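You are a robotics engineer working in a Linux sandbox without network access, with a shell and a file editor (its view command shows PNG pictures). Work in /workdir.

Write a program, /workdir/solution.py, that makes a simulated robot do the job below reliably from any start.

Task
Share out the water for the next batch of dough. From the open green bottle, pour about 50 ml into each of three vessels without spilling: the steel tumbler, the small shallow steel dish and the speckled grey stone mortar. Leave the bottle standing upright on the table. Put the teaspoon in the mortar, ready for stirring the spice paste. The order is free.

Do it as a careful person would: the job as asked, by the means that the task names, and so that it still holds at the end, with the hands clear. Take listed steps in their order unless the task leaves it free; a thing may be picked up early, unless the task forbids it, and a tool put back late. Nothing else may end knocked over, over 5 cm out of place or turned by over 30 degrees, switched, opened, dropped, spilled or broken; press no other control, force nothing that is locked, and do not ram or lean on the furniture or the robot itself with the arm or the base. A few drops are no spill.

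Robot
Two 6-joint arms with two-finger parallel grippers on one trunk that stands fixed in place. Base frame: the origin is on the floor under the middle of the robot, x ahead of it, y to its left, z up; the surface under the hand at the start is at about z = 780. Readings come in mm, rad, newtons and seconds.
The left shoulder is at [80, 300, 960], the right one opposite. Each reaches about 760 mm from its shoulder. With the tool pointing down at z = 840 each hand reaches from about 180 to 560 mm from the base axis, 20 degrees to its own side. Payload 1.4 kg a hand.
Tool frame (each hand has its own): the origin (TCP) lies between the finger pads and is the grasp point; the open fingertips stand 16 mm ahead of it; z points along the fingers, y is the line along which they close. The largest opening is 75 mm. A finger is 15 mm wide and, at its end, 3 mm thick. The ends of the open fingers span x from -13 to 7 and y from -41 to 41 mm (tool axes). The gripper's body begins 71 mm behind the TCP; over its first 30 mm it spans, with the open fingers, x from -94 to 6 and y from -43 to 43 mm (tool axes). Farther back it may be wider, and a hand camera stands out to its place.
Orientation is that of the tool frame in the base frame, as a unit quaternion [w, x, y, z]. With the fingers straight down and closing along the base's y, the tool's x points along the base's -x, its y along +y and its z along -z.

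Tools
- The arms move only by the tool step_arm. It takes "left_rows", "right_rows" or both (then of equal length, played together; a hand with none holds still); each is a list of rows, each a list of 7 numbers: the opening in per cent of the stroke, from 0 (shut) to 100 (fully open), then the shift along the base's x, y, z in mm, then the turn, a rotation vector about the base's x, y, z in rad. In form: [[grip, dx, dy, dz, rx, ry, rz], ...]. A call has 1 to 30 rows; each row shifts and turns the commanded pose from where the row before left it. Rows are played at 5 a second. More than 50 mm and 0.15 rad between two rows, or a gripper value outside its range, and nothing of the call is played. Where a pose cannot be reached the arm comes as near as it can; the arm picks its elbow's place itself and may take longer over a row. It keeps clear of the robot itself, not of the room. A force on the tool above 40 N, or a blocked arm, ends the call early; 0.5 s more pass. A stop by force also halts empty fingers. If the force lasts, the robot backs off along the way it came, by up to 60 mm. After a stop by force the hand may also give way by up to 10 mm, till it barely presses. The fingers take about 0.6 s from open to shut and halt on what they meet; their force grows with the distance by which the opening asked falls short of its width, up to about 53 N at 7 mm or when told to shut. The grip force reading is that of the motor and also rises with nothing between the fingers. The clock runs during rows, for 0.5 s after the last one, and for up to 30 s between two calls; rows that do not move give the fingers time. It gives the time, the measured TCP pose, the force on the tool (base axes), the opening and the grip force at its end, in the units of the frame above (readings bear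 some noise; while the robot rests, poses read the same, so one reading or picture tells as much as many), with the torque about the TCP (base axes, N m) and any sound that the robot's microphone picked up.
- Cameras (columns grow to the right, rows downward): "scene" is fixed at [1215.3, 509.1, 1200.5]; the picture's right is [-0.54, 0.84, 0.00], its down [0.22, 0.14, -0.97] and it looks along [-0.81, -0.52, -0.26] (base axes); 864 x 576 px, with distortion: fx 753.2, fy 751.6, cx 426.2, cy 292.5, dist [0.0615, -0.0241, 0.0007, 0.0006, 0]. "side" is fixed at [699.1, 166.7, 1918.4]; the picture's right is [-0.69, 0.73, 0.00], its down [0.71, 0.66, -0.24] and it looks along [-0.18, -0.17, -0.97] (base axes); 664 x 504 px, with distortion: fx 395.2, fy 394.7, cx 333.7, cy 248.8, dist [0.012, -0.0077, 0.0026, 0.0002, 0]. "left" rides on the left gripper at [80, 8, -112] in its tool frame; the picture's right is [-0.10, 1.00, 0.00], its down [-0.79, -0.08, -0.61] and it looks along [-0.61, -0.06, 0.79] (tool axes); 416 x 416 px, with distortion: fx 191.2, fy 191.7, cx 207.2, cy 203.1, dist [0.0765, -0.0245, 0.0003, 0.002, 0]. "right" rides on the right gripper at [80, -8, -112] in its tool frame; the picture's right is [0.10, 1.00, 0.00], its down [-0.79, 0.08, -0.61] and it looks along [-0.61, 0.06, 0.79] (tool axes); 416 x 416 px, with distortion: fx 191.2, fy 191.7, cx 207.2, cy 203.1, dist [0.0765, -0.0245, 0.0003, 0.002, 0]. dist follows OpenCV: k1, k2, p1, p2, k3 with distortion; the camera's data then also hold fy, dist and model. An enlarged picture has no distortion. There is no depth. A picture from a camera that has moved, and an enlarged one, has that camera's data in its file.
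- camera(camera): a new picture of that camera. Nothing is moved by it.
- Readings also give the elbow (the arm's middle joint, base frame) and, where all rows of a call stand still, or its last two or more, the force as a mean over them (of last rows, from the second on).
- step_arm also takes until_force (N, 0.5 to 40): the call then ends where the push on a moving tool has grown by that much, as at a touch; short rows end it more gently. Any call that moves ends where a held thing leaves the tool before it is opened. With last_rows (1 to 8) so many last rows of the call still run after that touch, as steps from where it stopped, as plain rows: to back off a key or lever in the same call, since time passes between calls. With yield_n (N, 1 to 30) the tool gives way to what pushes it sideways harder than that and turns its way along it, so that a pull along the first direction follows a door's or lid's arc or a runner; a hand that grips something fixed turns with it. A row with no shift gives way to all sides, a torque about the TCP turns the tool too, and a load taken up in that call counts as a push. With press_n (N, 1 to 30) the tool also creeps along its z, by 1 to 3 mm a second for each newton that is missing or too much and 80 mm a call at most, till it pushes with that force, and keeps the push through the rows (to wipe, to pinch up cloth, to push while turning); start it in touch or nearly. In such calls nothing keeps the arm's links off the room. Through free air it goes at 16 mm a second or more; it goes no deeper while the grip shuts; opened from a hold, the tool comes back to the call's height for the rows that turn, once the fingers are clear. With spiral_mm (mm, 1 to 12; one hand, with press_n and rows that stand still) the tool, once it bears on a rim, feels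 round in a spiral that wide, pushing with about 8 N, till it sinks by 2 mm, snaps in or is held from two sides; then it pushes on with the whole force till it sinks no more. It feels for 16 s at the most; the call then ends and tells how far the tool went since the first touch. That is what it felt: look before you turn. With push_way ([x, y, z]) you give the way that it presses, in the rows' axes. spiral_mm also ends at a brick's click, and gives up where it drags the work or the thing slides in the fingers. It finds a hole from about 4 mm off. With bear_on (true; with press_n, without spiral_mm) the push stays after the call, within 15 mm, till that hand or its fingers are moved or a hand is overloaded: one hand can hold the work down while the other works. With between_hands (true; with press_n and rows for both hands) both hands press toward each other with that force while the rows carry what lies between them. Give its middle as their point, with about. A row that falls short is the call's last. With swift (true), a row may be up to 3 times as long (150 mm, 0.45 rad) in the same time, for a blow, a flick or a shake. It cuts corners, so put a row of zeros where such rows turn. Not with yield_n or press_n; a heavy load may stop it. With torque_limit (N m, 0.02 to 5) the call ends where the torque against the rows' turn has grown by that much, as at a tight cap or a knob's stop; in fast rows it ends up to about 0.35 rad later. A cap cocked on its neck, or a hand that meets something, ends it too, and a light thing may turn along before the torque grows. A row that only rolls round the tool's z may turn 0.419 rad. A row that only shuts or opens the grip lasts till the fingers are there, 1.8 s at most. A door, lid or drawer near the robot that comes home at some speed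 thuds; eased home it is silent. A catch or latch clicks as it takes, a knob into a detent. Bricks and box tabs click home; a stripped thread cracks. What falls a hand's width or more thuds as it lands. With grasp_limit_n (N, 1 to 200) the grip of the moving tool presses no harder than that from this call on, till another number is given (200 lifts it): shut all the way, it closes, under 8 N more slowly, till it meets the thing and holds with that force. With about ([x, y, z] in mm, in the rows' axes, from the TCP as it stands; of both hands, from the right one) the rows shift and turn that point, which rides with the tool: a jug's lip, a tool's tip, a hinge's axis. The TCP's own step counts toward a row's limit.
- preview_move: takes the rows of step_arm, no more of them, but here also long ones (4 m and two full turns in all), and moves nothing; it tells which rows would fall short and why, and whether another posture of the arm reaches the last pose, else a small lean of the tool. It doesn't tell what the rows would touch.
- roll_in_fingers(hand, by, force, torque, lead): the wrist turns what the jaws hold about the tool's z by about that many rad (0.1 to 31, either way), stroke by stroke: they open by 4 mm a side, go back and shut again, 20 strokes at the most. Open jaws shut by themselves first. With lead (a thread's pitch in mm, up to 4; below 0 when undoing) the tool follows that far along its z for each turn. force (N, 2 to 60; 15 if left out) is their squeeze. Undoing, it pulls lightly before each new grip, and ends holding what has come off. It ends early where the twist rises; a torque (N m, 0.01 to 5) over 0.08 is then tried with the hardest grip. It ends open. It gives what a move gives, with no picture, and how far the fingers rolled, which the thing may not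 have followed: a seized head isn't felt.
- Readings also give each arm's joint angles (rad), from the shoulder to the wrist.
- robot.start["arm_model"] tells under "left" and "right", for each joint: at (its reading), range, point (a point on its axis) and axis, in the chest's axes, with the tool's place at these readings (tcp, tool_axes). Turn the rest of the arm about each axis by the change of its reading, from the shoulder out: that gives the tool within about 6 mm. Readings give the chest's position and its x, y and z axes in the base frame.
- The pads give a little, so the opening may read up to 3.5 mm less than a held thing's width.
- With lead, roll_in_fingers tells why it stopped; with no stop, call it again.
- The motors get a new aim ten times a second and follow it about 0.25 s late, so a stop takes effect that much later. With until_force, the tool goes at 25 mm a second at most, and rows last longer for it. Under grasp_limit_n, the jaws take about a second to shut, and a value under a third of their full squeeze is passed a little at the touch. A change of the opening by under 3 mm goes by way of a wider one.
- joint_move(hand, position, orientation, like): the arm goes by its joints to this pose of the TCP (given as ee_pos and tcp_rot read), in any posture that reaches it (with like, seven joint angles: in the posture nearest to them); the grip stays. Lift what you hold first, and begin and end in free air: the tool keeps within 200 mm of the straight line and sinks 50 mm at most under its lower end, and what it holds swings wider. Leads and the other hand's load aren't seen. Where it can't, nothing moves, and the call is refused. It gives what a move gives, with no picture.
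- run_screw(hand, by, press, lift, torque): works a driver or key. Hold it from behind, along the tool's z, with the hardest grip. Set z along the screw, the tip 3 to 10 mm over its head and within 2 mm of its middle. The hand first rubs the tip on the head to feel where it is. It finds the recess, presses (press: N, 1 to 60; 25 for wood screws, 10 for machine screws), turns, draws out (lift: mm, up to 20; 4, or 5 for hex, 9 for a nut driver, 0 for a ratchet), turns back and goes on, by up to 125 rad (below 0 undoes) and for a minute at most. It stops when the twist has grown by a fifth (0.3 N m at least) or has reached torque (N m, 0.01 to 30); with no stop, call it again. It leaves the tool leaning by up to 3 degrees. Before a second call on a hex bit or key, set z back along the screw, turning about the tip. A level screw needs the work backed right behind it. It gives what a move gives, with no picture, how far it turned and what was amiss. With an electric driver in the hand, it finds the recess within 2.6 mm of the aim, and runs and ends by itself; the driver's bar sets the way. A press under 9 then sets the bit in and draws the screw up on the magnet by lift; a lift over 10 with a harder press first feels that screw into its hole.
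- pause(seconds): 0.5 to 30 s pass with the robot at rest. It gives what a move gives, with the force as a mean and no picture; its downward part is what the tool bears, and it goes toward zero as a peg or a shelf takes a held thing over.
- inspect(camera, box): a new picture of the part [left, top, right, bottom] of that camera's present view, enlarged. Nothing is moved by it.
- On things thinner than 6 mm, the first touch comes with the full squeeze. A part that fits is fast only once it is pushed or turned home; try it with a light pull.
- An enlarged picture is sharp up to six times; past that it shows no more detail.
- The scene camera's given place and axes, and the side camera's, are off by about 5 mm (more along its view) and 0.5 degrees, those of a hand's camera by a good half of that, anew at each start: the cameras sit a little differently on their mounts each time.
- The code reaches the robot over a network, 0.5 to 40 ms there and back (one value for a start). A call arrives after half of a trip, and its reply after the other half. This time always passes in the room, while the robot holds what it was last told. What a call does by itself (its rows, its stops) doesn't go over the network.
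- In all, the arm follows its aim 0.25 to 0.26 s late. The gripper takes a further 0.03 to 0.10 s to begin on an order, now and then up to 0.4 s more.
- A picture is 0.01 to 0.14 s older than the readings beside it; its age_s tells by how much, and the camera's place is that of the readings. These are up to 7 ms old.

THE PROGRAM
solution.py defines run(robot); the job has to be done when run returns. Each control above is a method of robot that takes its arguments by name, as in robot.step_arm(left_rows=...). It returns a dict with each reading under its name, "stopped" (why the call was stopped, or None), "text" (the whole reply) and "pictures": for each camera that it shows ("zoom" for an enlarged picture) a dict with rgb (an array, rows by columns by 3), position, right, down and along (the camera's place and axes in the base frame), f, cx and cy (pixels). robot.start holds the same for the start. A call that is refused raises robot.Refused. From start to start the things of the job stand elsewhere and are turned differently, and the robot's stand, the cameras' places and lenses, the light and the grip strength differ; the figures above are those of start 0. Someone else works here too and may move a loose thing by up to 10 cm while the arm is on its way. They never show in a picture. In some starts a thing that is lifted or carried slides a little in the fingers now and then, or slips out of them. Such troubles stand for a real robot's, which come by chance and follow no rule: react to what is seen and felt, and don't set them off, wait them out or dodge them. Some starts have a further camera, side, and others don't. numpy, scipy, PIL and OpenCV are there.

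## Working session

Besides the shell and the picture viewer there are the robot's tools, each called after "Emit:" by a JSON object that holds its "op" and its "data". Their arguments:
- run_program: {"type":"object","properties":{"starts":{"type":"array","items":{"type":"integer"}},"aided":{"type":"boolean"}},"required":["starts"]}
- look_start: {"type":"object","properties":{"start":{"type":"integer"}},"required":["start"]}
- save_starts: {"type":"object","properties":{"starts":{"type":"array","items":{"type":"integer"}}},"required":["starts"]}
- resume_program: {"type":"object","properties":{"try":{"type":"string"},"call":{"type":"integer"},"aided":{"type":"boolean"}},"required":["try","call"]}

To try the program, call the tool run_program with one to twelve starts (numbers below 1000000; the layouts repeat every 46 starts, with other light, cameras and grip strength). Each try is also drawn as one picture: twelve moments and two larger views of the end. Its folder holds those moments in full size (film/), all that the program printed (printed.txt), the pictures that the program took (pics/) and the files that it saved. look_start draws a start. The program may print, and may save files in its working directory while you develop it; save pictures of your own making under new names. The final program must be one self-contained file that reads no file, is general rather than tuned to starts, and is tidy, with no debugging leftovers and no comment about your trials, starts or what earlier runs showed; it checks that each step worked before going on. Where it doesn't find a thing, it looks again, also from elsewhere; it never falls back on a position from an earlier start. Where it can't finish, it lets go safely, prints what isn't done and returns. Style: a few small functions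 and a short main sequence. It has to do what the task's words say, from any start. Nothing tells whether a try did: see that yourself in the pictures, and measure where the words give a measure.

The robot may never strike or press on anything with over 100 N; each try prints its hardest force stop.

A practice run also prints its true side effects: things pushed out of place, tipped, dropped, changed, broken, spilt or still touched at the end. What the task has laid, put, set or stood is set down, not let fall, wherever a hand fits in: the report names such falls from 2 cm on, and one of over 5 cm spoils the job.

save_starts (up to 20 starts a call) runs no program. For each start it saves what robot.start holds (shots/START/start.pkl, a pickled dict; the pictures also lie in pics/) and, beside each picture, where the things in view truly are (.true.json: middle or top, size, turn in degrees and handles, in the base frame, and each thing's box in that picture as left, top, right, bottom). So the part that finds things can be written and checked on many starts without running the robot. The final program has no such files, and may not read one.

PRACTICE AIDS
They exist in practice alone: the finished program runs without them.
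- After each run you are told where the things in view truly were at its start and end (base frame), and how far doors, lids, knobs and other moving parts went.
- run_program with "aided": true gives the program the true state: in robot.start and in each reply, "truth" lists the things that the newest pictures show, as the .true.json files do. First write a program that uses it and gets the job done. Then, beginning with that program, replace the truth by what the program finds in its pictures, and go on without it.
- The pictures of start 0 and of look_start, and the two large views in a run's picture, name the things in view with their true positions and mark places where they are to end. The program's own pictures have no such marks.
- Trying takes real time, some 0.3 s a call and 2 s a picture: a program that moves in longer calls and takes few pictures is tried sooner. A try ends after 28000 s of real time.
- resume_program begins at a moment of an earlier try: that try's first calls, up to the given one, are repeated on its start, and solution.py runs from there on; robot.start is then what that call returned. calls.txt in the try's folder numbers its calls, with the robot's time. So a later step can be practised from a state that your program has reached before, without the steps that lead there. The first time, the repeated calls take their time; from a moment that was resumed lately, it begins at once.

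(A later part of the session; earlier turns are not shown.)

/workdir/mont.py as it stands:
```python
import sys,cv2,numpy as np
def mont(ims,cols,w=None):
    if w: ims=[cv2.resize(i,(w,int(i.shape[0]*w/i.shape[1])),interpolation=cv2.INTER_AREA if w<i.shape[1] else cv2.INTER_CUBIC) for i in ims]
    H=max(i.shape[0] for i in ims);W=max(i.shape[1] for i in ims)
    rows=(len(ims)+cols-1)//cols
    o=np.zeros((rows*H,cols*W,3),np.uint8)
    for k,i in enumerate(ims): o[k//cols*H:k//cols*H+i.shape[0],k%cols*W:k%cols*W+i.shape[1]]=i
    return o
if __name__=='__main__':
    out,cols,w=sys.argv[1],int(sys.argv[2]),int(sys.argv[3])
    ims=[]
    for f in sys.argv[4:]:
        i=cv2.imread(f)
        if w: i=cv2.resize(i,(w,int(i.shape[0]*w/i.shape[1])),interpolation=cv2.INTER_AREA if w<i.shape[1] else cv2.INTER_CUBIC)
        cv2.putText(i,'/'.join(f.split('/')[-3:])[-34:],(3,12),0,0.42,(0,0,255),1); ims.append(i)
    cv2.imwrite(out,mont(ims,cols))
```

View /workdir/v/a.png

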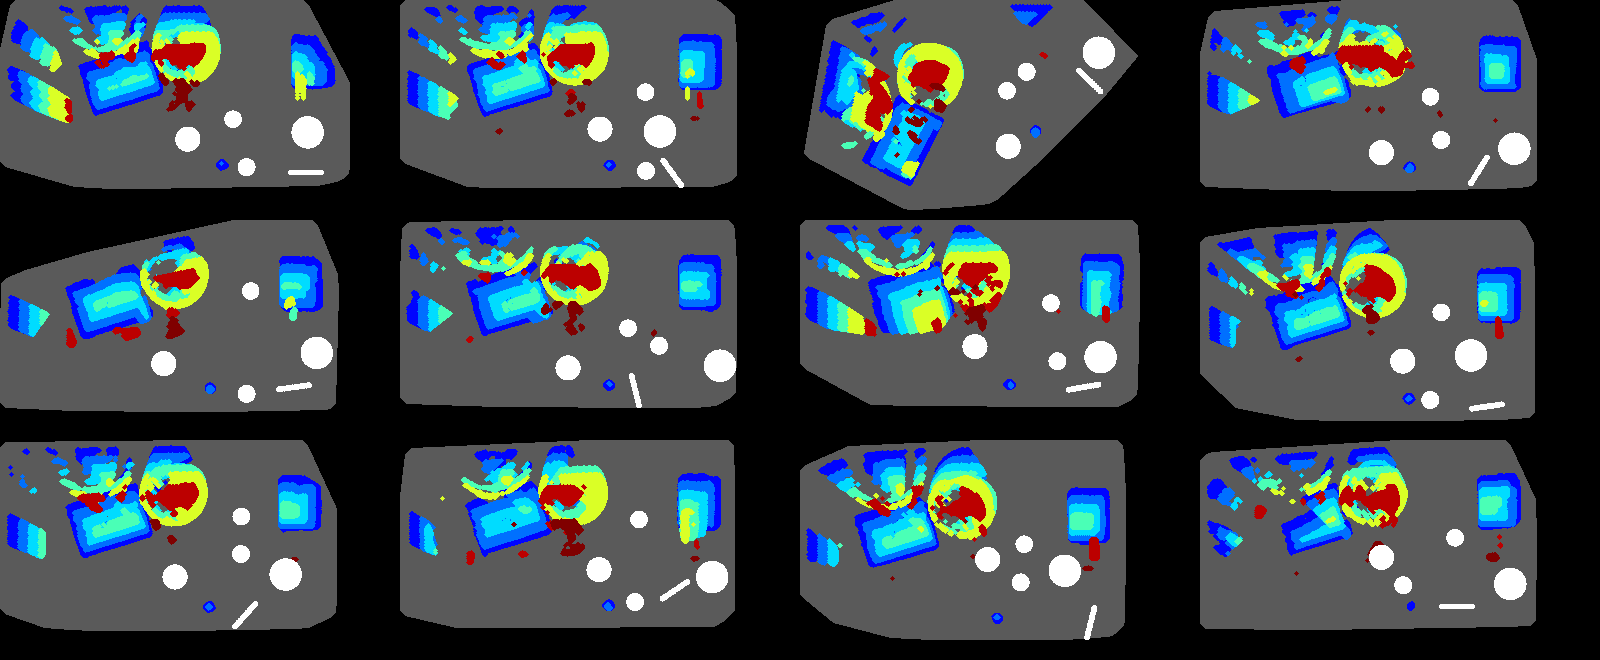

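```bash
cd /workdir && ls && ls src dev runs && cat src/a_geom.py src/b_room.py
```

```text
dev
mont.py
pics
prof.py
runs
shots
solution.py
src
start0
summ.py
v
dev:
e1.py
e2.py
e3.py
e4.py
e5.py
e6.py
fake.py
fitted.pkl
grid.py
kin.py
lib.py
opt_survey.py
showmaps.py
showsv.py
t_clut.py
t_disc.py
t_err.py
t_err2.py
t_fitall.py
t_geom.py
t_loc.py
t_rect.py
t_shape.py
truecams.pkl
util.py

runs:
003_start0
004_start22
005_start4
006_start35
007_start35
008_start1
008_start17
008_start18
008_start2
008_start29
008_start6
009_start0
009_start1
009_start10
009_start11
009_start2
009_start3
009_start4
009_start5
009_start6
009_start7
009_start8
009_start9

src:
a_geom.py
b_room.py
c_arm.py
d_see.py
"""Pour 50 ml from the green bottle into tumbler, dish and mortar, then put the teaspoon in the mortar.

Lengths are in mm, angles in degrees, volumes in ml. A pose is a 4 x 4 matrix in the base frame; most
functions take whole arrays of poses, so that many candidates are judged at once.
"""
import cv2
import numpy as np
from numpy.linalg import inv, norm
from scipy import ndimage
from scipy.optimize import least_squares
from scipy.spatial import cKDTree
from scipy.spatial.transform import Rotation

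TABLE = 780.0
RANDOM = np.random.default_rng(0)


class Trouble(Exception):
    """A step did not work as planned."""


# ---------------------------------------------------------------- geometry

def shift(x=0.0, y=0.0, z=0.0):
    vector = np.stack(np.broadcast_arrays(x, y, z), -1)
    pose = np.tile(np.eye(4), vector.shape[:-1] + (1, 1))
    pose[..., :3, 3] = vector
    return pose


def turn(axis, angle):
    i, j = {"x": (1, 2), "y": (2, 0), "z": (0, 1)}[axis]
    angle = np.radians(angle)
    pose = np.tile(np.eye(4), np.shape(angle) + (1, 1))
    pose[..., i, i] = pose[..., j, j] = np.cos(angle)
    pose[..., j, i], pose[..., i, j] = np.sin(angle), -np.sin(angle)
    return pose


def nudge(step):
    """The pose made of a shift and a rotation vector."""
    pose = shift(*step[:3])
    pose[:3, :3] = Rotation.from_rotvec(step[3:], degrees=True).as_matrix()
    return pose


def place(pose, points):
    return np.asarray(points, float) @ np.swapaxes(pose[..., :3, :3], -1, -2) + pose[..., None, :3, 3]


def tilt(pose):
    return np.degrees(np.arccos(np.clip(pose[..., 2, 2], -1, 1)))


def bearing(y, x):
    return np.degrees(np.arctan2(y, x))


def unit(vector):
    return vector / np.maximum(norm(vector, axis=-1, keepdims=True), 1e-9)


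def blend(corners, along):
    """Points on the broken line through corners (..., count, size); along counts its legs."""
    legs = np.clip(np.subtract.outer(along, np.arange(corners.shape[-2] - 1)), 0, 1)
    return corners[..., :1, :] + legs @ np.diff(corners, axis=-2)


def steps_between(poses):
    """Shifts and rotation vectors (rad) from each pose to the next."""
    turns = Rotation.from_matrix(poses[1:, :3, :3] @ np.swapaxes(poses[:-1, :3, :3], 1, 2))
    return np.hstack([np.diff(poses[:, :3, 3], axis=0), turns.as_rotvec()])


def step_sizes(steps):
    return np.maximum(norm(steps[:, :3], axis=1), 300 * norm(steps[:, 3:], axis=1))


def combinations(*axes):
    return [grid.ravel() for grid in np.meshgrid(*axes, indexing="ij")]


# ---------------------------------------------------------------- the arms' build (side: 1 left, -1 right)

UPPER_ARM, FOREARM, WRIST, TOOL = 264.0, 252.3, 74.0, shift(44.1, 0, 166.4)
JOINT_RANGE = np.array([[-110, 110], [-65, 118], [8, 161], [-74, 101.7], [-88, 88], [-118, 118]])
ARM_BALLS = {0: [(0, 0, 190, 50), (0, 0, 264, 52)],
             1: [(0, 0, z, 44) for z in (60, 125, 190, 250)],
             2: [(0, 0, 35, 45), (0, 0, 74, 47)]}
HAND_BALLS = [(-44, 0, -140, 38), (-44, 0, -100, 36), (80, 0, -112, 20), (35, 0, -115, 14)] + [
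    (x, side * y, z, r) for side in (1, -1) for x, y, z, r in
    [(-20, 15, -62, 22), (-72, 15, -62, 24), (-18, 48, -45, 24), (-66, 48, -48, 24), (-22, 44, -16, 20), (-4, 40, 6, 10)]]


def link_poses(side, joints):
    """Poses of upper arm, forearm, wrist and tool."""
    swing, shoulder, elbow, pitch, yaw, roll = np.moveaxis(joints, -1, 0)
    upper = shift(60, 300 * side, 960) @ turn("z", swing) @ shift(20) @ turn("y", shoulder)
    fore = upper @ shift(z=UPPER_ARM) @ turn("y", elbow)
    wrist = fore @ shift(z=FOREARM) @ turn("y", pitch)
    return upper, fore, wrist, wrist @ shift(z=WRIST) @ turn("x", yaw) @ turn("z", roll) @ TOOL


def joints_for(side, tool):
    """Inverse kinematics; a pose out of reach gives a negative elbow angle."""
    hand = shift(-60, -300 * side, -960) @ tool @ inv(TOOL)
    swing = bearing(hand[..., 1, 3], hand[..., 0, 3])
    hand = turn("z", -swing) @ hand
    pitch = (bearing(hand[..., 0, 2], hand[..., 2, 2]) + 60) % 360 - 60
    out = hand[..., 0, 3] - 20 - WRIST * np.sin(np.radians(pitch))
    up = hand[..., 2, 3] - WRIST * np.cos(np.radians(pitch))
    cosine = (out ** 2 + up ** 2 - UPPER_ARM ** 2 - FOREARM ** 2) / (2 * UPPER_ARM * FOREARM)
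    elbow = np.arccos(np.clip(cosine, -1, 1)) - np.maximum(cosine - 1, 0)
    shoulder = bearing(out, up) - bearing(FOREARM * np.sin(elbow), UPPER_ARM + FOREARM * np.cos(elbow))
    yaw = -np.degrees(np.arcsin(np.clip(hand[..., 1, 2], -1, 1)))
    elbow = np.degrees(elbow)
    return np.stack([swing, shoulder, elbow, pitch - shoulder - elbow, yaw, bearing(hand[..., 1, 0], hand[..., 1, 1])], -1)


def joint_margin(joints):
    return np.minimum(joints - JOINT_RANGE[:, 0], JOINT_RANGE[:, 1] - joints).min(-1)


def place_balls(pose, balls):
    balls = np.array(balls, float).reshape(-1, 4)
    centres = place(pose, balls[:, :3])
    return np.concatenate([centres, np.broadcast_to(balls[:, 3:], centres.shape[:-1] + (1,))], -1)


def arm_balls(side, joints, load=()):
    """Balls (x, y, z, radius) that cover the arm, its hand and a load given in the tool frame."""
    links = link_poses(side, joints)
    parts = [place_balls(links[k], balls) for k, balls in ARM_BALLS.items()]
    return np.concatenate(parts + [place_balls(links[3], HAND_BALLS), place_balls(links[3], load)], -2)


# ---------------------------------------------------------------- free space

CELL = 4.0
GRID_X, GRID_Y = np.meshgrid(np.arange(-200, 1000, CELL), np.arange(-800, 800, CELL), indexing="ij")
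ROOMY = 40.0


def cell_of(x, y):
    return (np.clip(np.rint((x - GRID_X[0, 0]) / CELL), 0, GRID_X.shape[0] - 1).astype(int),
            np.clip(np.rint((y - GRID_Y[0, 0]) / CELL), 0, GRID_X.shape[1] - 1).astype(int))


def block(footprint, top):
    """An obstacle: the distance from its footprint on the grid, and the height of its top."""
    return ndimage.distance_transform_edt(~footprint) * CELL if footprint.any() else GRID_X * 0 + 1e3, top


def disc(x, y, radius):
    return np.hypot(GRID_X - x, GRID_Y - y) <= radius


def fixed_blocks():
    return {"table": block(GRID_X > -1e3, TABLE),
            "trunk": block((np.abs(GRID_X - 60) < 122) & (np.abs(GRID_Y) < 425), 852),
            "pole": block(disc(-25, 0, 34), 2000),
            "shoulders": block(disc(70, 300, 50) | disc(70, -300, 50), 1000)}


def clearance(blocks, balls):
    """The least gap between each set of balls and the obstacles."""
    cell = cell_of(balls[..., 0], balls[..., 1])
    gaps = [np.hypot(distance[cell], np.maximum(balls[..., 2] - top, 0)) for distance, top in blocks.values()]
    return (np.min(gaps, 0) - balls[..., 3]).min(-1)


def gap_between(balls, others):
    others = others.reshape(-1, 4)
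    distance, nearest = cKDTree(others[:, :3]).query(balls[..., :3])
    return (distance - others[nearest, 3] - balls[..., 3]).min(-1)


def without(blocks, *names):
    return {name: value for name, value in blocks.items() if name not in names}


def ease(side, tools, blocks, load=()):
    """How freely each path of tool poses (..., steps, 4, 4) can be followed: its least clearance,
    with a degree of room in the joints counted as 3 mm."""
    joints = joints_for(side, tools)
    result = np.minimum(3 * joint_margin(joints).min(-1), ROOMY)
    reached = result > 0
    if reached.any():
        gaps = clearance(blocks, arm_balls(side, joints[reached], load)).min(-1)
        result[reached] = np.minimum(result[reached], gaps)
    return result
```

```bash
cd /workdir && cat src/c_arm.py src/d_see.py
```

```text
# ---------------------------------------------------------------- moving an arm

BOTTLE_BALLS = [(0, 0, z, 38) for z in range(28, 200, 33)] + [(0, 0, 214, 28), (0, 0, 244, 19)]


def camera_pose(picture):
    pose = np.eye(4)
    pose[:3] = np.transpose([picture[key] for key in ("right", "down", "along", "position")])
    return pose


class Arm:
    """One arm. Its joints are soft, so a bias, learnt from the readings, is added to every joint command."""

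    def __init__(self, robot, name):
        self.robot, self.name, self.side = robot, name, 1 if name == "left" else -1
        self.reading, self.grip = robot.start, 100
        self.command, self.goal, self.bias = self.joints, self.joints, np.zeros(6)
        self.mount = inv(self.tool) @ camera_pose(robot.start["pictures"][name])
        self.bottle = None

    @property
    def tool(self):
        w, x, y, z = self.reading[self.name + "_tcp_rot"]
        pose = shift(*self.reading[self.name + "_ee_pos"])
        pose[:3, :3] = Rotation.from_quat([x, y, z, w]).as_matrix()
        return pose

    @property
    def joints(self):
        return joints_for(self.side, self.tool)

    @property
    def opening(self):
        return self.reading[self.name + "_opening"]

    def mirrored(self, joints):
        """The joint position that matches one given for the right arm."""
        return np.array(joints, float) * [-self.side, 1, 1, 1, -self.side, -self.side]

    def tools(self, joints):
        return link_poses(self.side, joints)[3]

    def balls(self, joints=None):
        load = () if self.bottle is None else place_balls(self.bottle, BOTTLE_BALLS)
        return arm_balls(self.side, self.joints if joints is None else joints, load)

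    def play(self, steps, **options):
        rows = [[self.grip, *step] for step in np.asarray(steps, float).tolist()]
        self.reading = self.robot.step_arm(**{self.name + "_rows": rows}, **options)
        if self.reading["stopped"]:
            self.command, self.goal, self.bias = self.joints, self.joints, np.zeros(6)
            raise Trouble(f"the {self.name} arm was stopped ({self.reading['stopped']})")

    def wait(self, seconds):
        self.reading = self.robot.pause(seconds=seconds)

    def jaws(self, grip, **options):
        self.grip = grip
        self.play(np.zeros((3, 6)), **options)

    def follow(self, path, speed=150):
        """Go through joint positions at an even speed (mm a second)."""
        corners = np.vstack([self.command, np.clip(path + self.bias, *JOINT_RANGE.T)])
        along = np.linspace(0, len(path), 30 * len(path))
        way = np.cumsum([0, *step_sizes(steps_between(self.tools(blend(corners, along)))) + 1e-6])
        marks = np.interp(np.linspace(0, way[-1], int(5 * way[-1] / speed) + 2), way, along)
        steps = steps_between(self.tools(blend(corners, marks)))
        self.command, self.goal = corners[-1], path[-1]
        for first in range(0, len(steps), 30):
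            self.play(steps[first:first + 30])

    def move(self, *tools, speed=150):
        """Take the tool along straight lines through the given poses."""
        poses = np.array([self.tools(self.goal), *tools])
        parts = np.linspace(0, 1, 7)[1:]
        path = [shift(*start[:3, 3]) @ nudge(part * np.r_[step[:3], np.degrees(step[3:])]) @ shift(*-start[:3, 3]) @ start
                for start, step in zip(poses, steps_between(poses)) for part in parts]
        self.follow(joints_for(self.side, np.array(path)), speed)

    def settle(self, within=4.0):
        """Correct the bias till the readings agree with the goal."""
        for _ in range(4):
            if step_sizes(steps_between(np.array([self.tool, self.tools(self.goal)])))[0] < within:
                return
            self.bias = np.clip(self.bias + 0.8 * (self.goal - self.joints), -8, 8)
            self.follow(self.goal[None], 80)

    def room(self, joints, blocks, others):
        balls = self.balls(joints)
        room = np.minimum(clearance(blocks, balls), gap_between(balls, others))
        if self.bottle is not None:
            room = np.minimum(room, 4 * (84 - tilt(self.tools(joints) @ self.bottle)))
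        return room

    def travel(self, goal, blocks, others):
        """Go to a joint position by a short way that keeps off the obstacles and spills nothing."""
        best = blend(np.array([self.goal, goal]), np.linspace(0, 1, 4))
        for spread in (0, 30, 30, 15, 8):
            ways = np.tile(best, (150 if spread else 1, 1, 1))
            ways[1:, 1:3] += spread * RANDOM.normal(size=(len(ways) - 1, 2, 6)) * RANDOM.random((len(ways) - 1, 1, 1))
            ways[1:, 1:3] = np.clip(ways[1:, 1:3], JOINT_RANGE[:, 0] + 3, JOINT_RANGE[:, 1] - 3)
            paths = blend(ways, np.linspace(0, 3, 40))
            rooms = self.room(paths, blocks, others)
            strides = norm(np.diff(paths, axis=1) * [2, 2, 1.5, 1, 1, 0.7], axis=-1)
            index = (strides * (1 + (np.maximum(55 - rooms[:, 1:], 0) / 10) ** 2)).sum(-1).argmin()
            best, room = ways[index], rooms[index]
            if room.min() > 50:
                break
        if room.min() < min(15, room[0], room[-1]) - 5:
            raise Trouble(f"no free way for the {self.name} arm")
        self.follow(best[1:], 210 if self.bottle is None else 160)


# ---------------------------------------------------------------- pictures and outlines

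RING = np.array([(np.cos(angle), np.sin(angle), 0) for angle in np.arange(8) * np.pi / 4])


def ramp(value, zero, one):
    return np.clip((value - zero) / (one - zero), 0, 1)


def blur(image, sigma):
    return cv2.GaussianBlur(image, (0, 0), sigma)


def sample(image, pixels):
    flat = np.clip(pixels, -9, 9999).astype(np.float32).reshape(-1, pixels.shape[-2], 2)
    return cv2.remap(image, flat, None, cv2.INTER_LINEAR).reshape(pixels.shape[:-1] + image.shape[2:])


def colours(rgb):
    """Brightness, redness and yellowness, on a log scale so that shadows change the first alone."""
    red, green, blue = np.moveaxis(np.log(blur(rgb.astype(np.float32), 0.6) + 6), -1, 0)
    return green, red - green, green - blue


def cloth_tint(rgb):
    light, red, yellow = colours(rgb)
    cloth = (yellow > 0.4) & (np.abs(red - 0.06) < 0.12) & (light > 4.7)
    return (float(np.median(red[cloth])), float(np.median(yellow[cloth]))) if cloth.sum() > 500 else (0.06, 0.6)


class View:
    """A picture with its camera and with maps of its edges and of the stuff that it shows.
    pixel is the size of the finest detail that counts; arm is the arm that carries the camera, if any."""

    def __init__(self, picture, tint, pixel, arm=None):
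        self.pose, self.arm, self.pixel = camera_pose(picture), arm, pixel
        self.f, self.centre = picture["f"], np.array([picture["cx"], picture["cy"]])
        self.doubt = (4, 4, 6, 0.4, 0.4, 0.4)
        light, red, yellow = colours(picture["rgb"])
        red, yellow = red - tint[0], yellow - tint[1]
        mixed = picture["rgb"].astype(np.float32) @ np.float32([[0, 2.5, 0], [1, -2.5, 1.5], [0, 0, -1.5]])
        self.image = blur(mixed, 0.6) / (blur(mixed[..., :1], 5 * pixel)[..., None] + 15)
        grain = ndimage.median_filter(np.abs(light - blur(light, 2 * pixel)), 7)
        self.stuff = {"cloth": ramp(yellow, -0.45, -0.25) * ramp(np.abs(red - 0.02), 0.16, 0.08) * ramp(light, 3.9, 4.2),
                      "green": ramp(red, -0.05, -0.16) * ramp(yellow, -0.45, -0.28),
                      "steel": ramp(yellow, -0.22, -0.4),
                      "stone": ramp(yellow, 0, -0.25) * ramp(grain, 0.015, 0.05)}
        down, right = np.gradient(blur(self.image, 0.7 * pixel) * pixel, axis=(0, 1))
        tensor = np.dstack([(right ** 2 - down ** 2).sum(-1), (2 * right * down).sum(-1)])
        self.edges = blur(tensor / ((right ** 2 + down ** 2).sum(-1, keepdims=True) + 0.04 ** 2), 0.6 * pixel)
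        self.clear = np.ones_like(light)
        if arm:
            self.joints, self.pose, self.doubt = arm.joints, arm.tool @ arm.mount, (3, 3, 3, 0.8, 0.8, 0.8)
            self.clear[max(0, int(self.centre[1] - 0.19 * self.f)):] = 0

    def hide(self, balls):
        """Leave out what these balls cover."""
        depths = place(inv(self.pose), balls[:, :3])[:, 2]
        for pixel, radius, depth in zip(self.project(balls[:, :3]), balls[:, 3], depths):
            if depth > radius + 20:
                cv2.circle(self.clear, np.rint(pixel).astype(int).tolist(), int(radius * self.f / depth), 0, -1)

    def project(self, points):
        local = place(inv(self.pose), points)
        return self.centre + self.f * local[..., :2] / np.maximum(local[..., 2:], 1.0)


class Thing:
    """Something that is known by its outline and by the stuff that fills it."""

    pose = None

    def picture_of(self, view, poses, points, normals):
        """Pixels of outline points, and their outward normals in the picture in pixels to the mm."""
        local = inv(view.pose) @ poses
        seen = place(local, points)
        scale = view.f / np.maximum(seen[..., 2:], 1.0)
        return view.centre + scale * seen[..., :2], unit(normals @ np.swapaxes(local[..., :2, :3], -1, -2)) * scale

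    def likeness(self, view, poses):
        """How well a picture bears out the thing at each pose: near 1 for a full, clear match."""
        _, pixels, normals, shown = self.outline(view, poses)
        weight = shown * sample(view.clear, pixels)
        (x, y), (straight, diagonal) = np.moveaxis(unit(normals), -1, 0), np.moveaxis(sample(view.edges, pixels), -1, 0)
        sharp = (weight * (straight * (x * x - y * y) + diagonal * 2 * x * y)).sum(-1)
        sharp /= np.maximum(weight.sum(-1), 0.7 * shown.sum(-1) + 1e-6)
        deep, inside, outside = (sample(view.stuff[self.stuff], pixels + out * normals)
                                 for out in (-self.filled[:, None], -self.filled[:, None] / 2, 6))
        weight = weight * (self.filled > 0)
        contrast = (weight * ((deep + inside) / 2 - 0.7 * outside)).sum(-1) / np.maximum(weight.sum(-1), 8)
        return np.maximum(sharp, 0) * np.clip(0.3 + contrast, 0, 1) + 0.1 * contrast

    def edge_offsets(self, view, pixels, normals, reach):
        """How far out from each outline point (mm) the picture's edge lies, and how distinct it is."""
        steps = np.linspace(-reach, reach, 25)
        line = pixels[:, None] + steps[:, None] * normals[:, None]
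        across, wide = unit(normals)[:, None] * 0.7 * view.pixel, 3 * normals[:, None]
        change = norm(sample(view.image, line + across) - sample(view.image, line - across), axis=-1)
        contrast = sample(view.stuff[self.stuff], line - wide) - sample(view.stuff[self.stuff], line + wide)
        score = change * (0.4 + np.maximum(contrast, 0)) * np.exp(-0.7 * (steps / reach) ** 2) * sample(view.clear, line + wide)
        return steps[score.argmax(1)], ramp(score.max(1), 0.01, 0.08)


class Vessel(Thing):
    """A round thing with a profile of (height, radius). Steel shows its whole rim, and is grey inside that alone."""

    yaws, doubt = np.zeros(1), (60, 60, 0, 0, 0, 0)

    def __init__(self, stuff, profile):
        heights, radii = np.transpose(profile).astype(float)
        self.stuff, self.height, self.radius = stuff, heights[-1], radii.max()
        side = np.arange(heights[0] + 5, self.height - 2, 9.0)
        foot, rim = (np.arange(0, 2 * np.pi, 9 / radius) for radius in radii[[0, -1]])
        part = np.repeat([0, 1, 2, 3], [len(side), len(side), len(foot), len(rim)])
        self.flank, self.foot, self.bright = np.choose(part, [1, -1, 0, 0]), part == 2, (part == 3) & (stuff == "steel")
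        self.filled = 13.0 * (self.bright | (stuff != "steel"))
        self.z = np.r_[side, side, foot * 0 + heights[0], rim * 0 + self.height]
        self.angle, self.r = np.r_[side * 0, side * 0, foot, rim], np.interp(self.z, heights, radii)
        low, high = np.maximum(self.z - 3, heights[0]), np.minimum(self.z + 3, self.height)
        self.slope = (np.interp(high, heights, radii) - np.interp(low, heights, radii)) / (high - low)
        top = np.array([0, 0, self.height])
        self.core = top * np.linspace(0.1, 0.9, 8)[:, None] if stuff == "green" else top + 0.6 * self.radius * RING

    def outline(self, view, poses):
        """Points of the outline in the thing's frame, their pixels and normals, and which of them show."""
        eye = (inv(poses) @ view.pose)[..., None, :3, 3]
        graze = (self.r - self.slope * (self.z - eye[..., 2])) / np.maximum(np.hypot(eye[..., 0], eye[..., 1]), 1)
        offset = self.angle + self.flank * np.arccos(np.clip(graze, -1, 1))
        angle = np.arctan2(eye[..., 1], eye[..., 0]) + offset
        cos, sin, side = np.cos(angle), np.sin(angle), self.flank != 0
        points = np.stack([self.r * cos, self.r * sin, self.z + 0 * cos], -1)
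        along = np.stack([np.where(side, self.slope * cos, -sin), np.where(side, self.slope * sin, cos), side + 0 * cos], -1)
        normals = np.cross(along, points - eye)
        middle = np.where(self.bright, self.height, self.height / 2)[:, None] * [0, 0, 1]
        normals *= np.sign((normals * (points - middle)).sum(-1, keepdims=True))
        crease = (np.cos(offset) > graze) != (self.foot == (eye[..., 2] < self.z))
        return (points, *self.picture_of(view, poses, points, normals), np.where(side, np.abs(graze) < 0.97, crease | self.bright))

    def block(self):
        return block(disc(*self.pose[:2, 3], self.radius), TABLE + self.height)


class Spoon(Thing):
    """The teaspoon; its origin is under the middle of its bowl, and x runs from the handle to the tip."""

    stuff, height, radius, core = "steel", 14.0, 23.0, 7 * RING + [0, 0, 9]
    yaws, doubt = np.arange(0, 360, 6), (60, 60, 0, 0, 0, 20)

    def __init__(self):
        angle = np.radians(np.linspace(-150, 150, 15))
        bowl = np.c_[23 * np.cos(angle), 14.3 * np.sin(angle), 9 + 0 * angle]
        x = np.linspace(-114, -28, 12)
        handle = np.c_[x, np.interp(x, [-114, -100, -50], [4, 4.5, 2.5]), np.interp(x, [-100, -66, -32], [3, 7, 13])]
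        rim = np.vstack([handle * [1, -1, 1], bowl, handle[::-1]])
        self.points, self.along = rim, np.gradient(rim, axis=0)
        self.filled = np.clip(np.abs(rim[:, 1]), 2, 9)

    def outline(self, view, poses):
        sight = self.points - (inv(poses) @ view.pose)[..., None, :3, 3]
        pixels, normals = self.picture_of(view, poses, self.points, np.cross(sight, self.along))
        return self.points, pixels, normals, np.ones(pixels.shape[:-1], bool)

    def likeness(self, view, poses):
        _, pixels, normals, _ = self.outline(view, poses)
        on_cloth = sample(view.stuff["cloth"] * view.clear + 1 - view.clear, pixels + 9 * normals).mean(-1)
        return super().likeness(view, poses) * ramp(on_cloth, 0.4, 0.8)

    def block(self):
        return block(np.any([disc(*point[:2], 12) for point in place(self.pose, np.linspace([12, 0, 0], [-108, 0, 0], 12))], 0), TABLE + 14)


def make_things():
    return {"bottle": Vessel("green", [(2, 33.3), (10, 35.8), (43, 35.7), (73, 35), (103, 34.3), (133, 35), (173, 36),
                                       (193, 34), (203, 31), (213, 27), (223, 21.6), (233, 16.3), (236, 15.9), (253.5, 15.9)]),
            "tumbler": Vessel("steel", [(1, 27.6), (85, 33), (94, 35.3)]),
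            "dish": Vessel("steel", [(1, 40), (24, 47.5), (30, 50.3)]),
            "mortar": Vessel("stone", [(2, 43.5), (10, 42.5), (25, 51.5), (40, 60), (55, 63.2), (87.5, 65)]),
            "spoon": Spoon()}


def twist(before, after):
    """The small motion between two poses, as a shift of the base origin and a rotation vector."""
    change = after @ inv(before)
    return np.r_[change[:3, 3], Rotation.from_matrix(change[:3, :3]).as_rotvec()]


def adjust(sightings, reach=5.0, joint_doubt=None):
    """Fit the poses of things and cameras to the edges in the pictures, each within its doubt.
    sightings holds (view, thing, the thing's rough pose as that view shows it).
    With joint_doubt the zero errors of the arms' joints are fitted too and returned."""
    bodies = list({id(body): body for sighting in sightings for body in sighting[:2]}.values())
    arms = list({body.arm for body in bodies if getattr(body, "arm", None)}) if joint_doubt is not None else []
    given, count = {body: body.pose for body in bodies}, 6 * (len(bodies) + len(arms))

    def pose_of(body, values):
        pose, own = given[body], 6 * bodies.index(body)
        if getattr(body, "arm", None) in arms:
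            shared = 6 * (len(bodies) + arms.index(body.arm))
            pose = body.arm.tools(body.joints + values[shared:shared + 6] * joint_doubt) @ body.arm.mount
        return pose @ nudge(values[own:own + 6] * body.doubt)

    levers = {body: np.transpose([100 * twist(given[body], pose_of(body, step)) for step in np.eye(count) / 100]) for body in bodies}
    values = np.zeros(count)
    for stage, search in enumerate((reach, reach, reach / 2, 2.5)):
        matches = []
        for view, thing, rough in sightings:
            points, pixels, normals, shown = thing.outline(view, thing.pose if stage else rough)
            offsets, distinct = thing.edge_offsets(view, pixels, normals, search)
            matches.append((view, thing, points, pixels + offsets[:, None] * normals, normals, shown * distinct))
        for tolerance in (1.5, 1.5, 1.0) if stage else (30, 10, 4, 2):
            matrix, vector = np.eye(count), -values
            for view, thing, points, targets, normals, weight in matches:
                points = place(thing.pose, points)
                pixels, scale = view.project(points), norm(normals, axis=1) + 1e-9
                miss = ((targets - pixels) * normals).sum(1) / scale ** 2
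                plane = np.c_[normals, -((pixels - view.centre) * normals).sum(1) / view.f] @ view.pose[:3, :3].T / scale[:, None]
                rows = np.c_[plane, np.cross(points, plane)] @ (levers[thing] - levers[view])
                noise = np.hypot(0.8, view.pixel * 0.7 / scale)
                weight = weight / (noise ** 2 + (miss / tolerance) ** 2) / 3
                matrix, vector = matrix + (rows.T * weight) @ rows, vector + (rows.T * weight) @ miss
            values = values + np.linalg.solve(matrix, vector)
            for body in bodies:
                body.pose = pose_of(body, values)
    return {arm: values[6 * (len(bodies) + k):][:6] * joint_doubt for k, arm in enumerate(arms)}


def sight_angle(view, points, point):
    eye = view.pose[:3, 3]
    return np.degrees(norm(unit(points - eye) - unit(point - eye), axis=-1))


def candidates(view, thing, spots):
    """The best few poses, on the given spots of the table, for a thing in one picture: (likeness, pose)."""
    inside, outside = (sample(view.stuff[thing.stuff] * view.clear, view.project(spots[:, None] + offsets)).mean(-1)
                       for offsets in (thing.core, thing.core.mean(0) + 1.4 * thing.radius * RING))
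    promise = inside - 0.7 * outside
    count = np.clip(np.count_nonzero(promise > 0.08), 1, max(1200 // len(thing.yaws), 70))
    poses = (shift(*spots[np.argsort(-promise)[:count]].T)[:, None] @ turn("z", thing.yaws)).reshape(-1, 4, 4)
    scores, found = thing.likeness(view, poses), []
    while len(found) < 3 and scores.max() > 0.15:
        x, y, yaw = combinations(range(-6, 7, 2), range(-6, 7, 2), (-4, -2, 0, 2, 4) if thing.doubt[5] else [0])
        near = poses[scores.argmax()] @ shift(x, y) @ turn("z", yaw)
        fine = thing.likeness(view, near)
        found.append((fine.max(), near[fine.argmax()]))
        scores[norm(poses[:, :3, 3] - near[0, :3, 3], axis=1) < 60] = 0
    return found


def locate(views, thing, spots, slack):
    """Put a thing on the spot that most views agree on, a hand's camera within slack degrees.
    Returns its sightings; thing.votes tells how sure that is."""
    middle, votes, choices = thing.core.mean(0), np.zeros(len(spots)), []
    for view in views:
        found = candidates(view, thing, spots)
        if found:
            misses = np.array([sight_angle(view, spots + middle, pose[:3, 3] + middle) for _, pose in found])
            support = np.array([[score ** 2] for score, _ in found]) * np.exp(-0.5 * (misses / (slack if view.arm else 1.5)) ** 2)
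            votes += support.max(0)
            choices.append((view, found, support))
    best = votes.argmax()
    ranked = sorted(((support[:, best].max(), view, found[support[:, best].argmax()][1]) for view, found, support in choices), key=lambda c: -c[0])
    sightings = [(view, thing, pose) for support, view, pose in ranked if support > 0.06]
    thing.votes = votes[best]
    if sightings:
        thing.pose = sightings[0][2]
    return [sighting for sighting in sightings if sighting[2][:3, 0] @ thing.pose[:3, 0] > 0.9]


def count_on_grid(views, masks, height):
    """For each grid cell, in how many views the point at this height above it falls on the mask."""
    cells = np.dstack([GRID_X, GRID_Y, GRID_X * 0 + TABLE + height])
    return sum(sample(mask, view.project(cells)) > 0.5 for view, mask in zip(views, masks))


def hull_of(pixels, shape):
    return cv2.fillConvexPoly(np.zeros(shape, np.float32), cv2.convexHull(np.clip(pixels, -9999, 9999).astype(np.int32)), 1)


def map_table(views, things):
    """The table top on the grid, and whatever else stands on it as layers of obstacles.
    A point is taken if two views show something unknown there and none sees the cloth through it."""
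    cloth = [cv2.erode(view.stuff["cloth"] * view.clear, np.ones((3, 3))) for view in views]
    covered = ndimage.binary_opening(count_on_grid(views, cloth, 0) > 1, iterations=5)
    table = hull_of(np.argwhere(covered)[:, ::-1], GRID_X.shape) > 0
    inner, unknown = ndimage.binary_erosion(table, iterations=3), []
    for view in views:
        points = np.c_[GRID_X[inner], GRID_Y[inner], np.full(inner.sum(), TABLE)][::7]
        mask = hull_of(view.project(points[place(inv(view.pose), points)[:, 2] > 30]), view.clear.shape)
        for thing in things:
            _, pixels, normals, shown = thing.outline(view, thing.pose)
            mask *= 1 - hull_of((pixels + 6 * normals)[shown], mask.shape)
        unknown.append(mask * view.clear * (1 - view.stuff["cloth"]))
    blocks = {}
    for height, top in zip((8, 26, 44, 62, 80, 110, 170), (22, 40, 58, 76, 100, 160, 280)):
        taken = inner & (count_on_grid(views, cloth, height) == 0) & (count_on_grid(views, unknown, height) > 1)
        blocks[f"clutter up to {top}"] = block(ndimage.binary_opening(taken, iterations=2), TABLE + top)
    return table, blocks
```

```bash
cd /workdir && cat dev/lib.py dev/fake.py dev/e6.py dev/t_fitall.py dev/t_clut.py
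```

```text
import os; os.environ['OPENBLAS_NUM_THREADS']='1'; os.environ.setdefault('MALLOC_TRIM_THRESHOLD_','1000000000')
import sys,glob,pickle,time; sys.path.insert(0,'/workdir/dev'); sys.path.insert(0,'/workdir')
import ctypes; ctypes.CDLL('libc.so.6').mallopt(-1,2**30); ctypes.CDLL('libc.so.6').mallopt(-3,2**25)
from mont import mont
from summ import truth
for f in sorted(glob.glob('/workdir/src/[a-z]_*.py')): exec(compile(open(f).read(),f,'exec'))
np.set_printoptions(precision=2,suppress=True,linewidth=200)
NAMES={'bottle':'green water bottle','tumbler':'steel tumbler','dish':'small steel dish','mortar':'mortar','spoon':'teaspoon'}
def true_poses(s):
    T=truth(s); return {k:shift(*T[n]['centre'][:2],TABLE)@(turn('z',T[n]['yaw'])@shift(47) if k=='spoon' else np.eye(4)) for k,n in NAMES.items()}
def draw(v,rgb,things,k=1):
    im=cv2.resize(rgb[...,::-1],None,fx=k,fy=k,interpolation=cv2.INTER_CUBIC)
    for t in things:
        _,px,nr,sh=t.outline(v,t.pose)
        for q in px[sh]:
            if np.abs(q).max()<5000: cv2.circle(im,tuple(np.rint((q+.5)*k-.5).astype(int).tolist()),1,(0,0,255),-1)
    return im
from fake import Fake
def survey_views(s,keep=lambda k,d:d['name']!='side',run='009'):
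    o=pickle.load(open(glob.glob(f'/workdir/runs/{run}_start{s}/survey.pkl')[0],'rb')); f=Fake(s); arms={n:Arm(f,n) for n in('left','right')}; views=[]
    for k,d in enumerate(o):
        if not keep(k,d): continue
        a=arms.get(d['name'])
        if a:
            T=d['tool'][a.name]; q=Rotation.from_matrix(T[:3,:3]).as_quat(); a.reading={a.name+'_ee_pos':T[:3,3],a.name+'_tcp_rot':[q[3],*q[:3]]}
        v=View(d['pic'],cloth_tint(d['pic']['rgb']),1 if a else 1.3,a); v.rgb=d['pic']['rgb']
        for n,b in d['balls'].items():
            if n!=d['name']: v.hide(b)
        views.append(v)
    return views,arms
"""A kinematic stand-in for the robot, to test planning offline."""
import pickle,numpy as np
from scipy.spatial.transform import Rotation as Rot
class Fake:
    Refused=RuntimeError
    def __init__(s,start):
        s.start=pickle.load(open(f'/workdir/shots/{start}/start.pkl','rb')); s.r={k:v for k,v in s.start.items() if k!='pictures'}; s.t=0; s.trace=[]
    def step_arm(s,left_rows=None,right_rows=None,**kw):
        s.r=dict(s.r)
        for h,rows in(('left',left_rows),('right',right_rows)):
            if not rows: continue
            assert len(rows)<=30
            p=np.array(s.r[h+'_ee_pos'],float); q=s.r[h+'_tcp_rot']; R=Rot.from_quat([*q[1:],q[0]])
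            for r in rows:
                assert np.linalg.norm(r[1:4])<=50 and np.linalg.norm(r[4:])<=.15,r
                p=p+r[1:4]; R=Rot.from_rotvec(r[4:])*R
            q=R.as_quat(); s.r[h+'_ee_pos']=p; s.r[h+'_tcp_rot']=[q[3],*q[:3]]; s.t+=len(rows)*.2+.5
        s.r['t']=s.t
        return s.r
    def pause(s,seconds): s.t+=seconds; s.r=dict(s.r,t=s.t); return s.r
import pickle
def rise(arm):
    up=shift(z=95)@arm.tool
    arm.move(up, shift(*up[:2,3],1095)@turn('y',140))
def run(robot,fake=False):
    L,R=Arm(robot,'left'),Arm(robot,'right')
    blocks={**fixed_blocks(),'unknown':block(GRID_X>200,1040)}
    PARK=[-35,-25,75,70,0,0]
    for a in (L,R): rise(a)
    out=[]
    def shot(name,box,tag):
        if fake: return
        r=robot.inspect(camera=name,box=box); out.append(dict(tag=tag,name=name,pic=r['pictures']['zoom'],truth=r['truth'],balls={a.name:a.balls() for a in (L,R)},tool={a.name:a.tool for a in (L,R)}))
    L.travel(L.mirrored(PARK),blocks,R.balls())
    for a,o in((R,L),(L,R)):
        for k,q in enumerate([(25,-5,52,95,-10,10),(15,-40,82,96,-10,0),(50,-23,69,96,-5,-108),(3,-18,74,96,-5,-95)]):
            a.travel(a.mirrored(q),blocks,o.balls())
            shot(a.name,[0,0,416,172],k)
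        a.travel(a.mirrored(PARK),blocks,o.balls())
    shot('scene',[0,0,864,576],0); shot('side',[0,0,664,504],0)
    if not fake: pickle.dump(out,open('survey.pkl','wb'))
from lib import *
X,Y=combinations(np.arange(200,900,6.),np.arange(-620,621,6.)); SP=np.c_[X,Y,X*0+TABLE][np.hypot(X-60,np.abs(Y)-300)<830]
out={}
for s in range(12):
    views,arms=survey_views(s); P=true_poses(s); t0=time.time()
    th=make_things(); S=[x for t in th.values() for x in locate(views,t,SP,4)]
    off=adjust(S,joint_doubt=np.array([.5,.6,.6,2,2,2]))
    for v in views:
        if v.arm and not any(x[0] is v for x in S): v.pose=v.arm.tools(v.joints+off[v.arm])@v.arm.mount
    out[s]=([v.pose for v in views],{n:t.pose for n,t in th.items()})
    print(s,' '.join(f"{n[0]} {t.votes:.1f}/{sum(x[1] is t for x in S)} {np.round((t.pose-P[n])[:2,3]).astype(int)}" for n,t in th.items()),*[f'{a.name[0]}{np.round(v,1)}' for a,v in off.items()])
pickle.dump(out,open('fitted.pkl','wb'))
from lib import *
X,Y=combinations(np.arange(200,900,6.),np.arange(-620,621,6.)); SP=np.c_[X,Y,X*0+TABLE][np.hypot(X-60,np.abs(Y)-300)<830]
F=pickle.load(open('fitted.pkl','rb')); ims=[]
for s in range(12):
    views,arms=survey_views(s); P=true_poses(s); th=make_things(); t0=time.time()
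    for v,p in zip(views,F[s][0]): v.pose=p
    for n,p in F[s][1].items(): th[n].pose=p
    sp=th['spoon']; S=locate(views,sp,SP,1.5); t1=time.time(); e=inv(P['spoon'])@sp.pose
    tb,B=map_table(views,th.values())
    print(s,f'{sp.votes:.2f}',len(S),e[:2,3],bearing(e[1,0],e[0,0]).round(1),[round(float(sp.likeness(v,p)),2) for v,_,p in S],f'{t1-t0:.1f} {time.time()-t1:.1f}')
    H=np.max([(d==0)*(top-TABLE) for d,top in B.values()],0); im=cv2.applyColorMap(np.clip(H*1.5,0,255).astype(np.uint8),cv2.COLORMAP_JET); im[H==0]=0; im[tb&(H==0)]=90
    for t in th.values(): im[t.block()[0]==0]=255
    ims.append(im[80:][::-1,::-1])
cv2.imwrite('/workdir/v/a.png',mont(ims,4))
```

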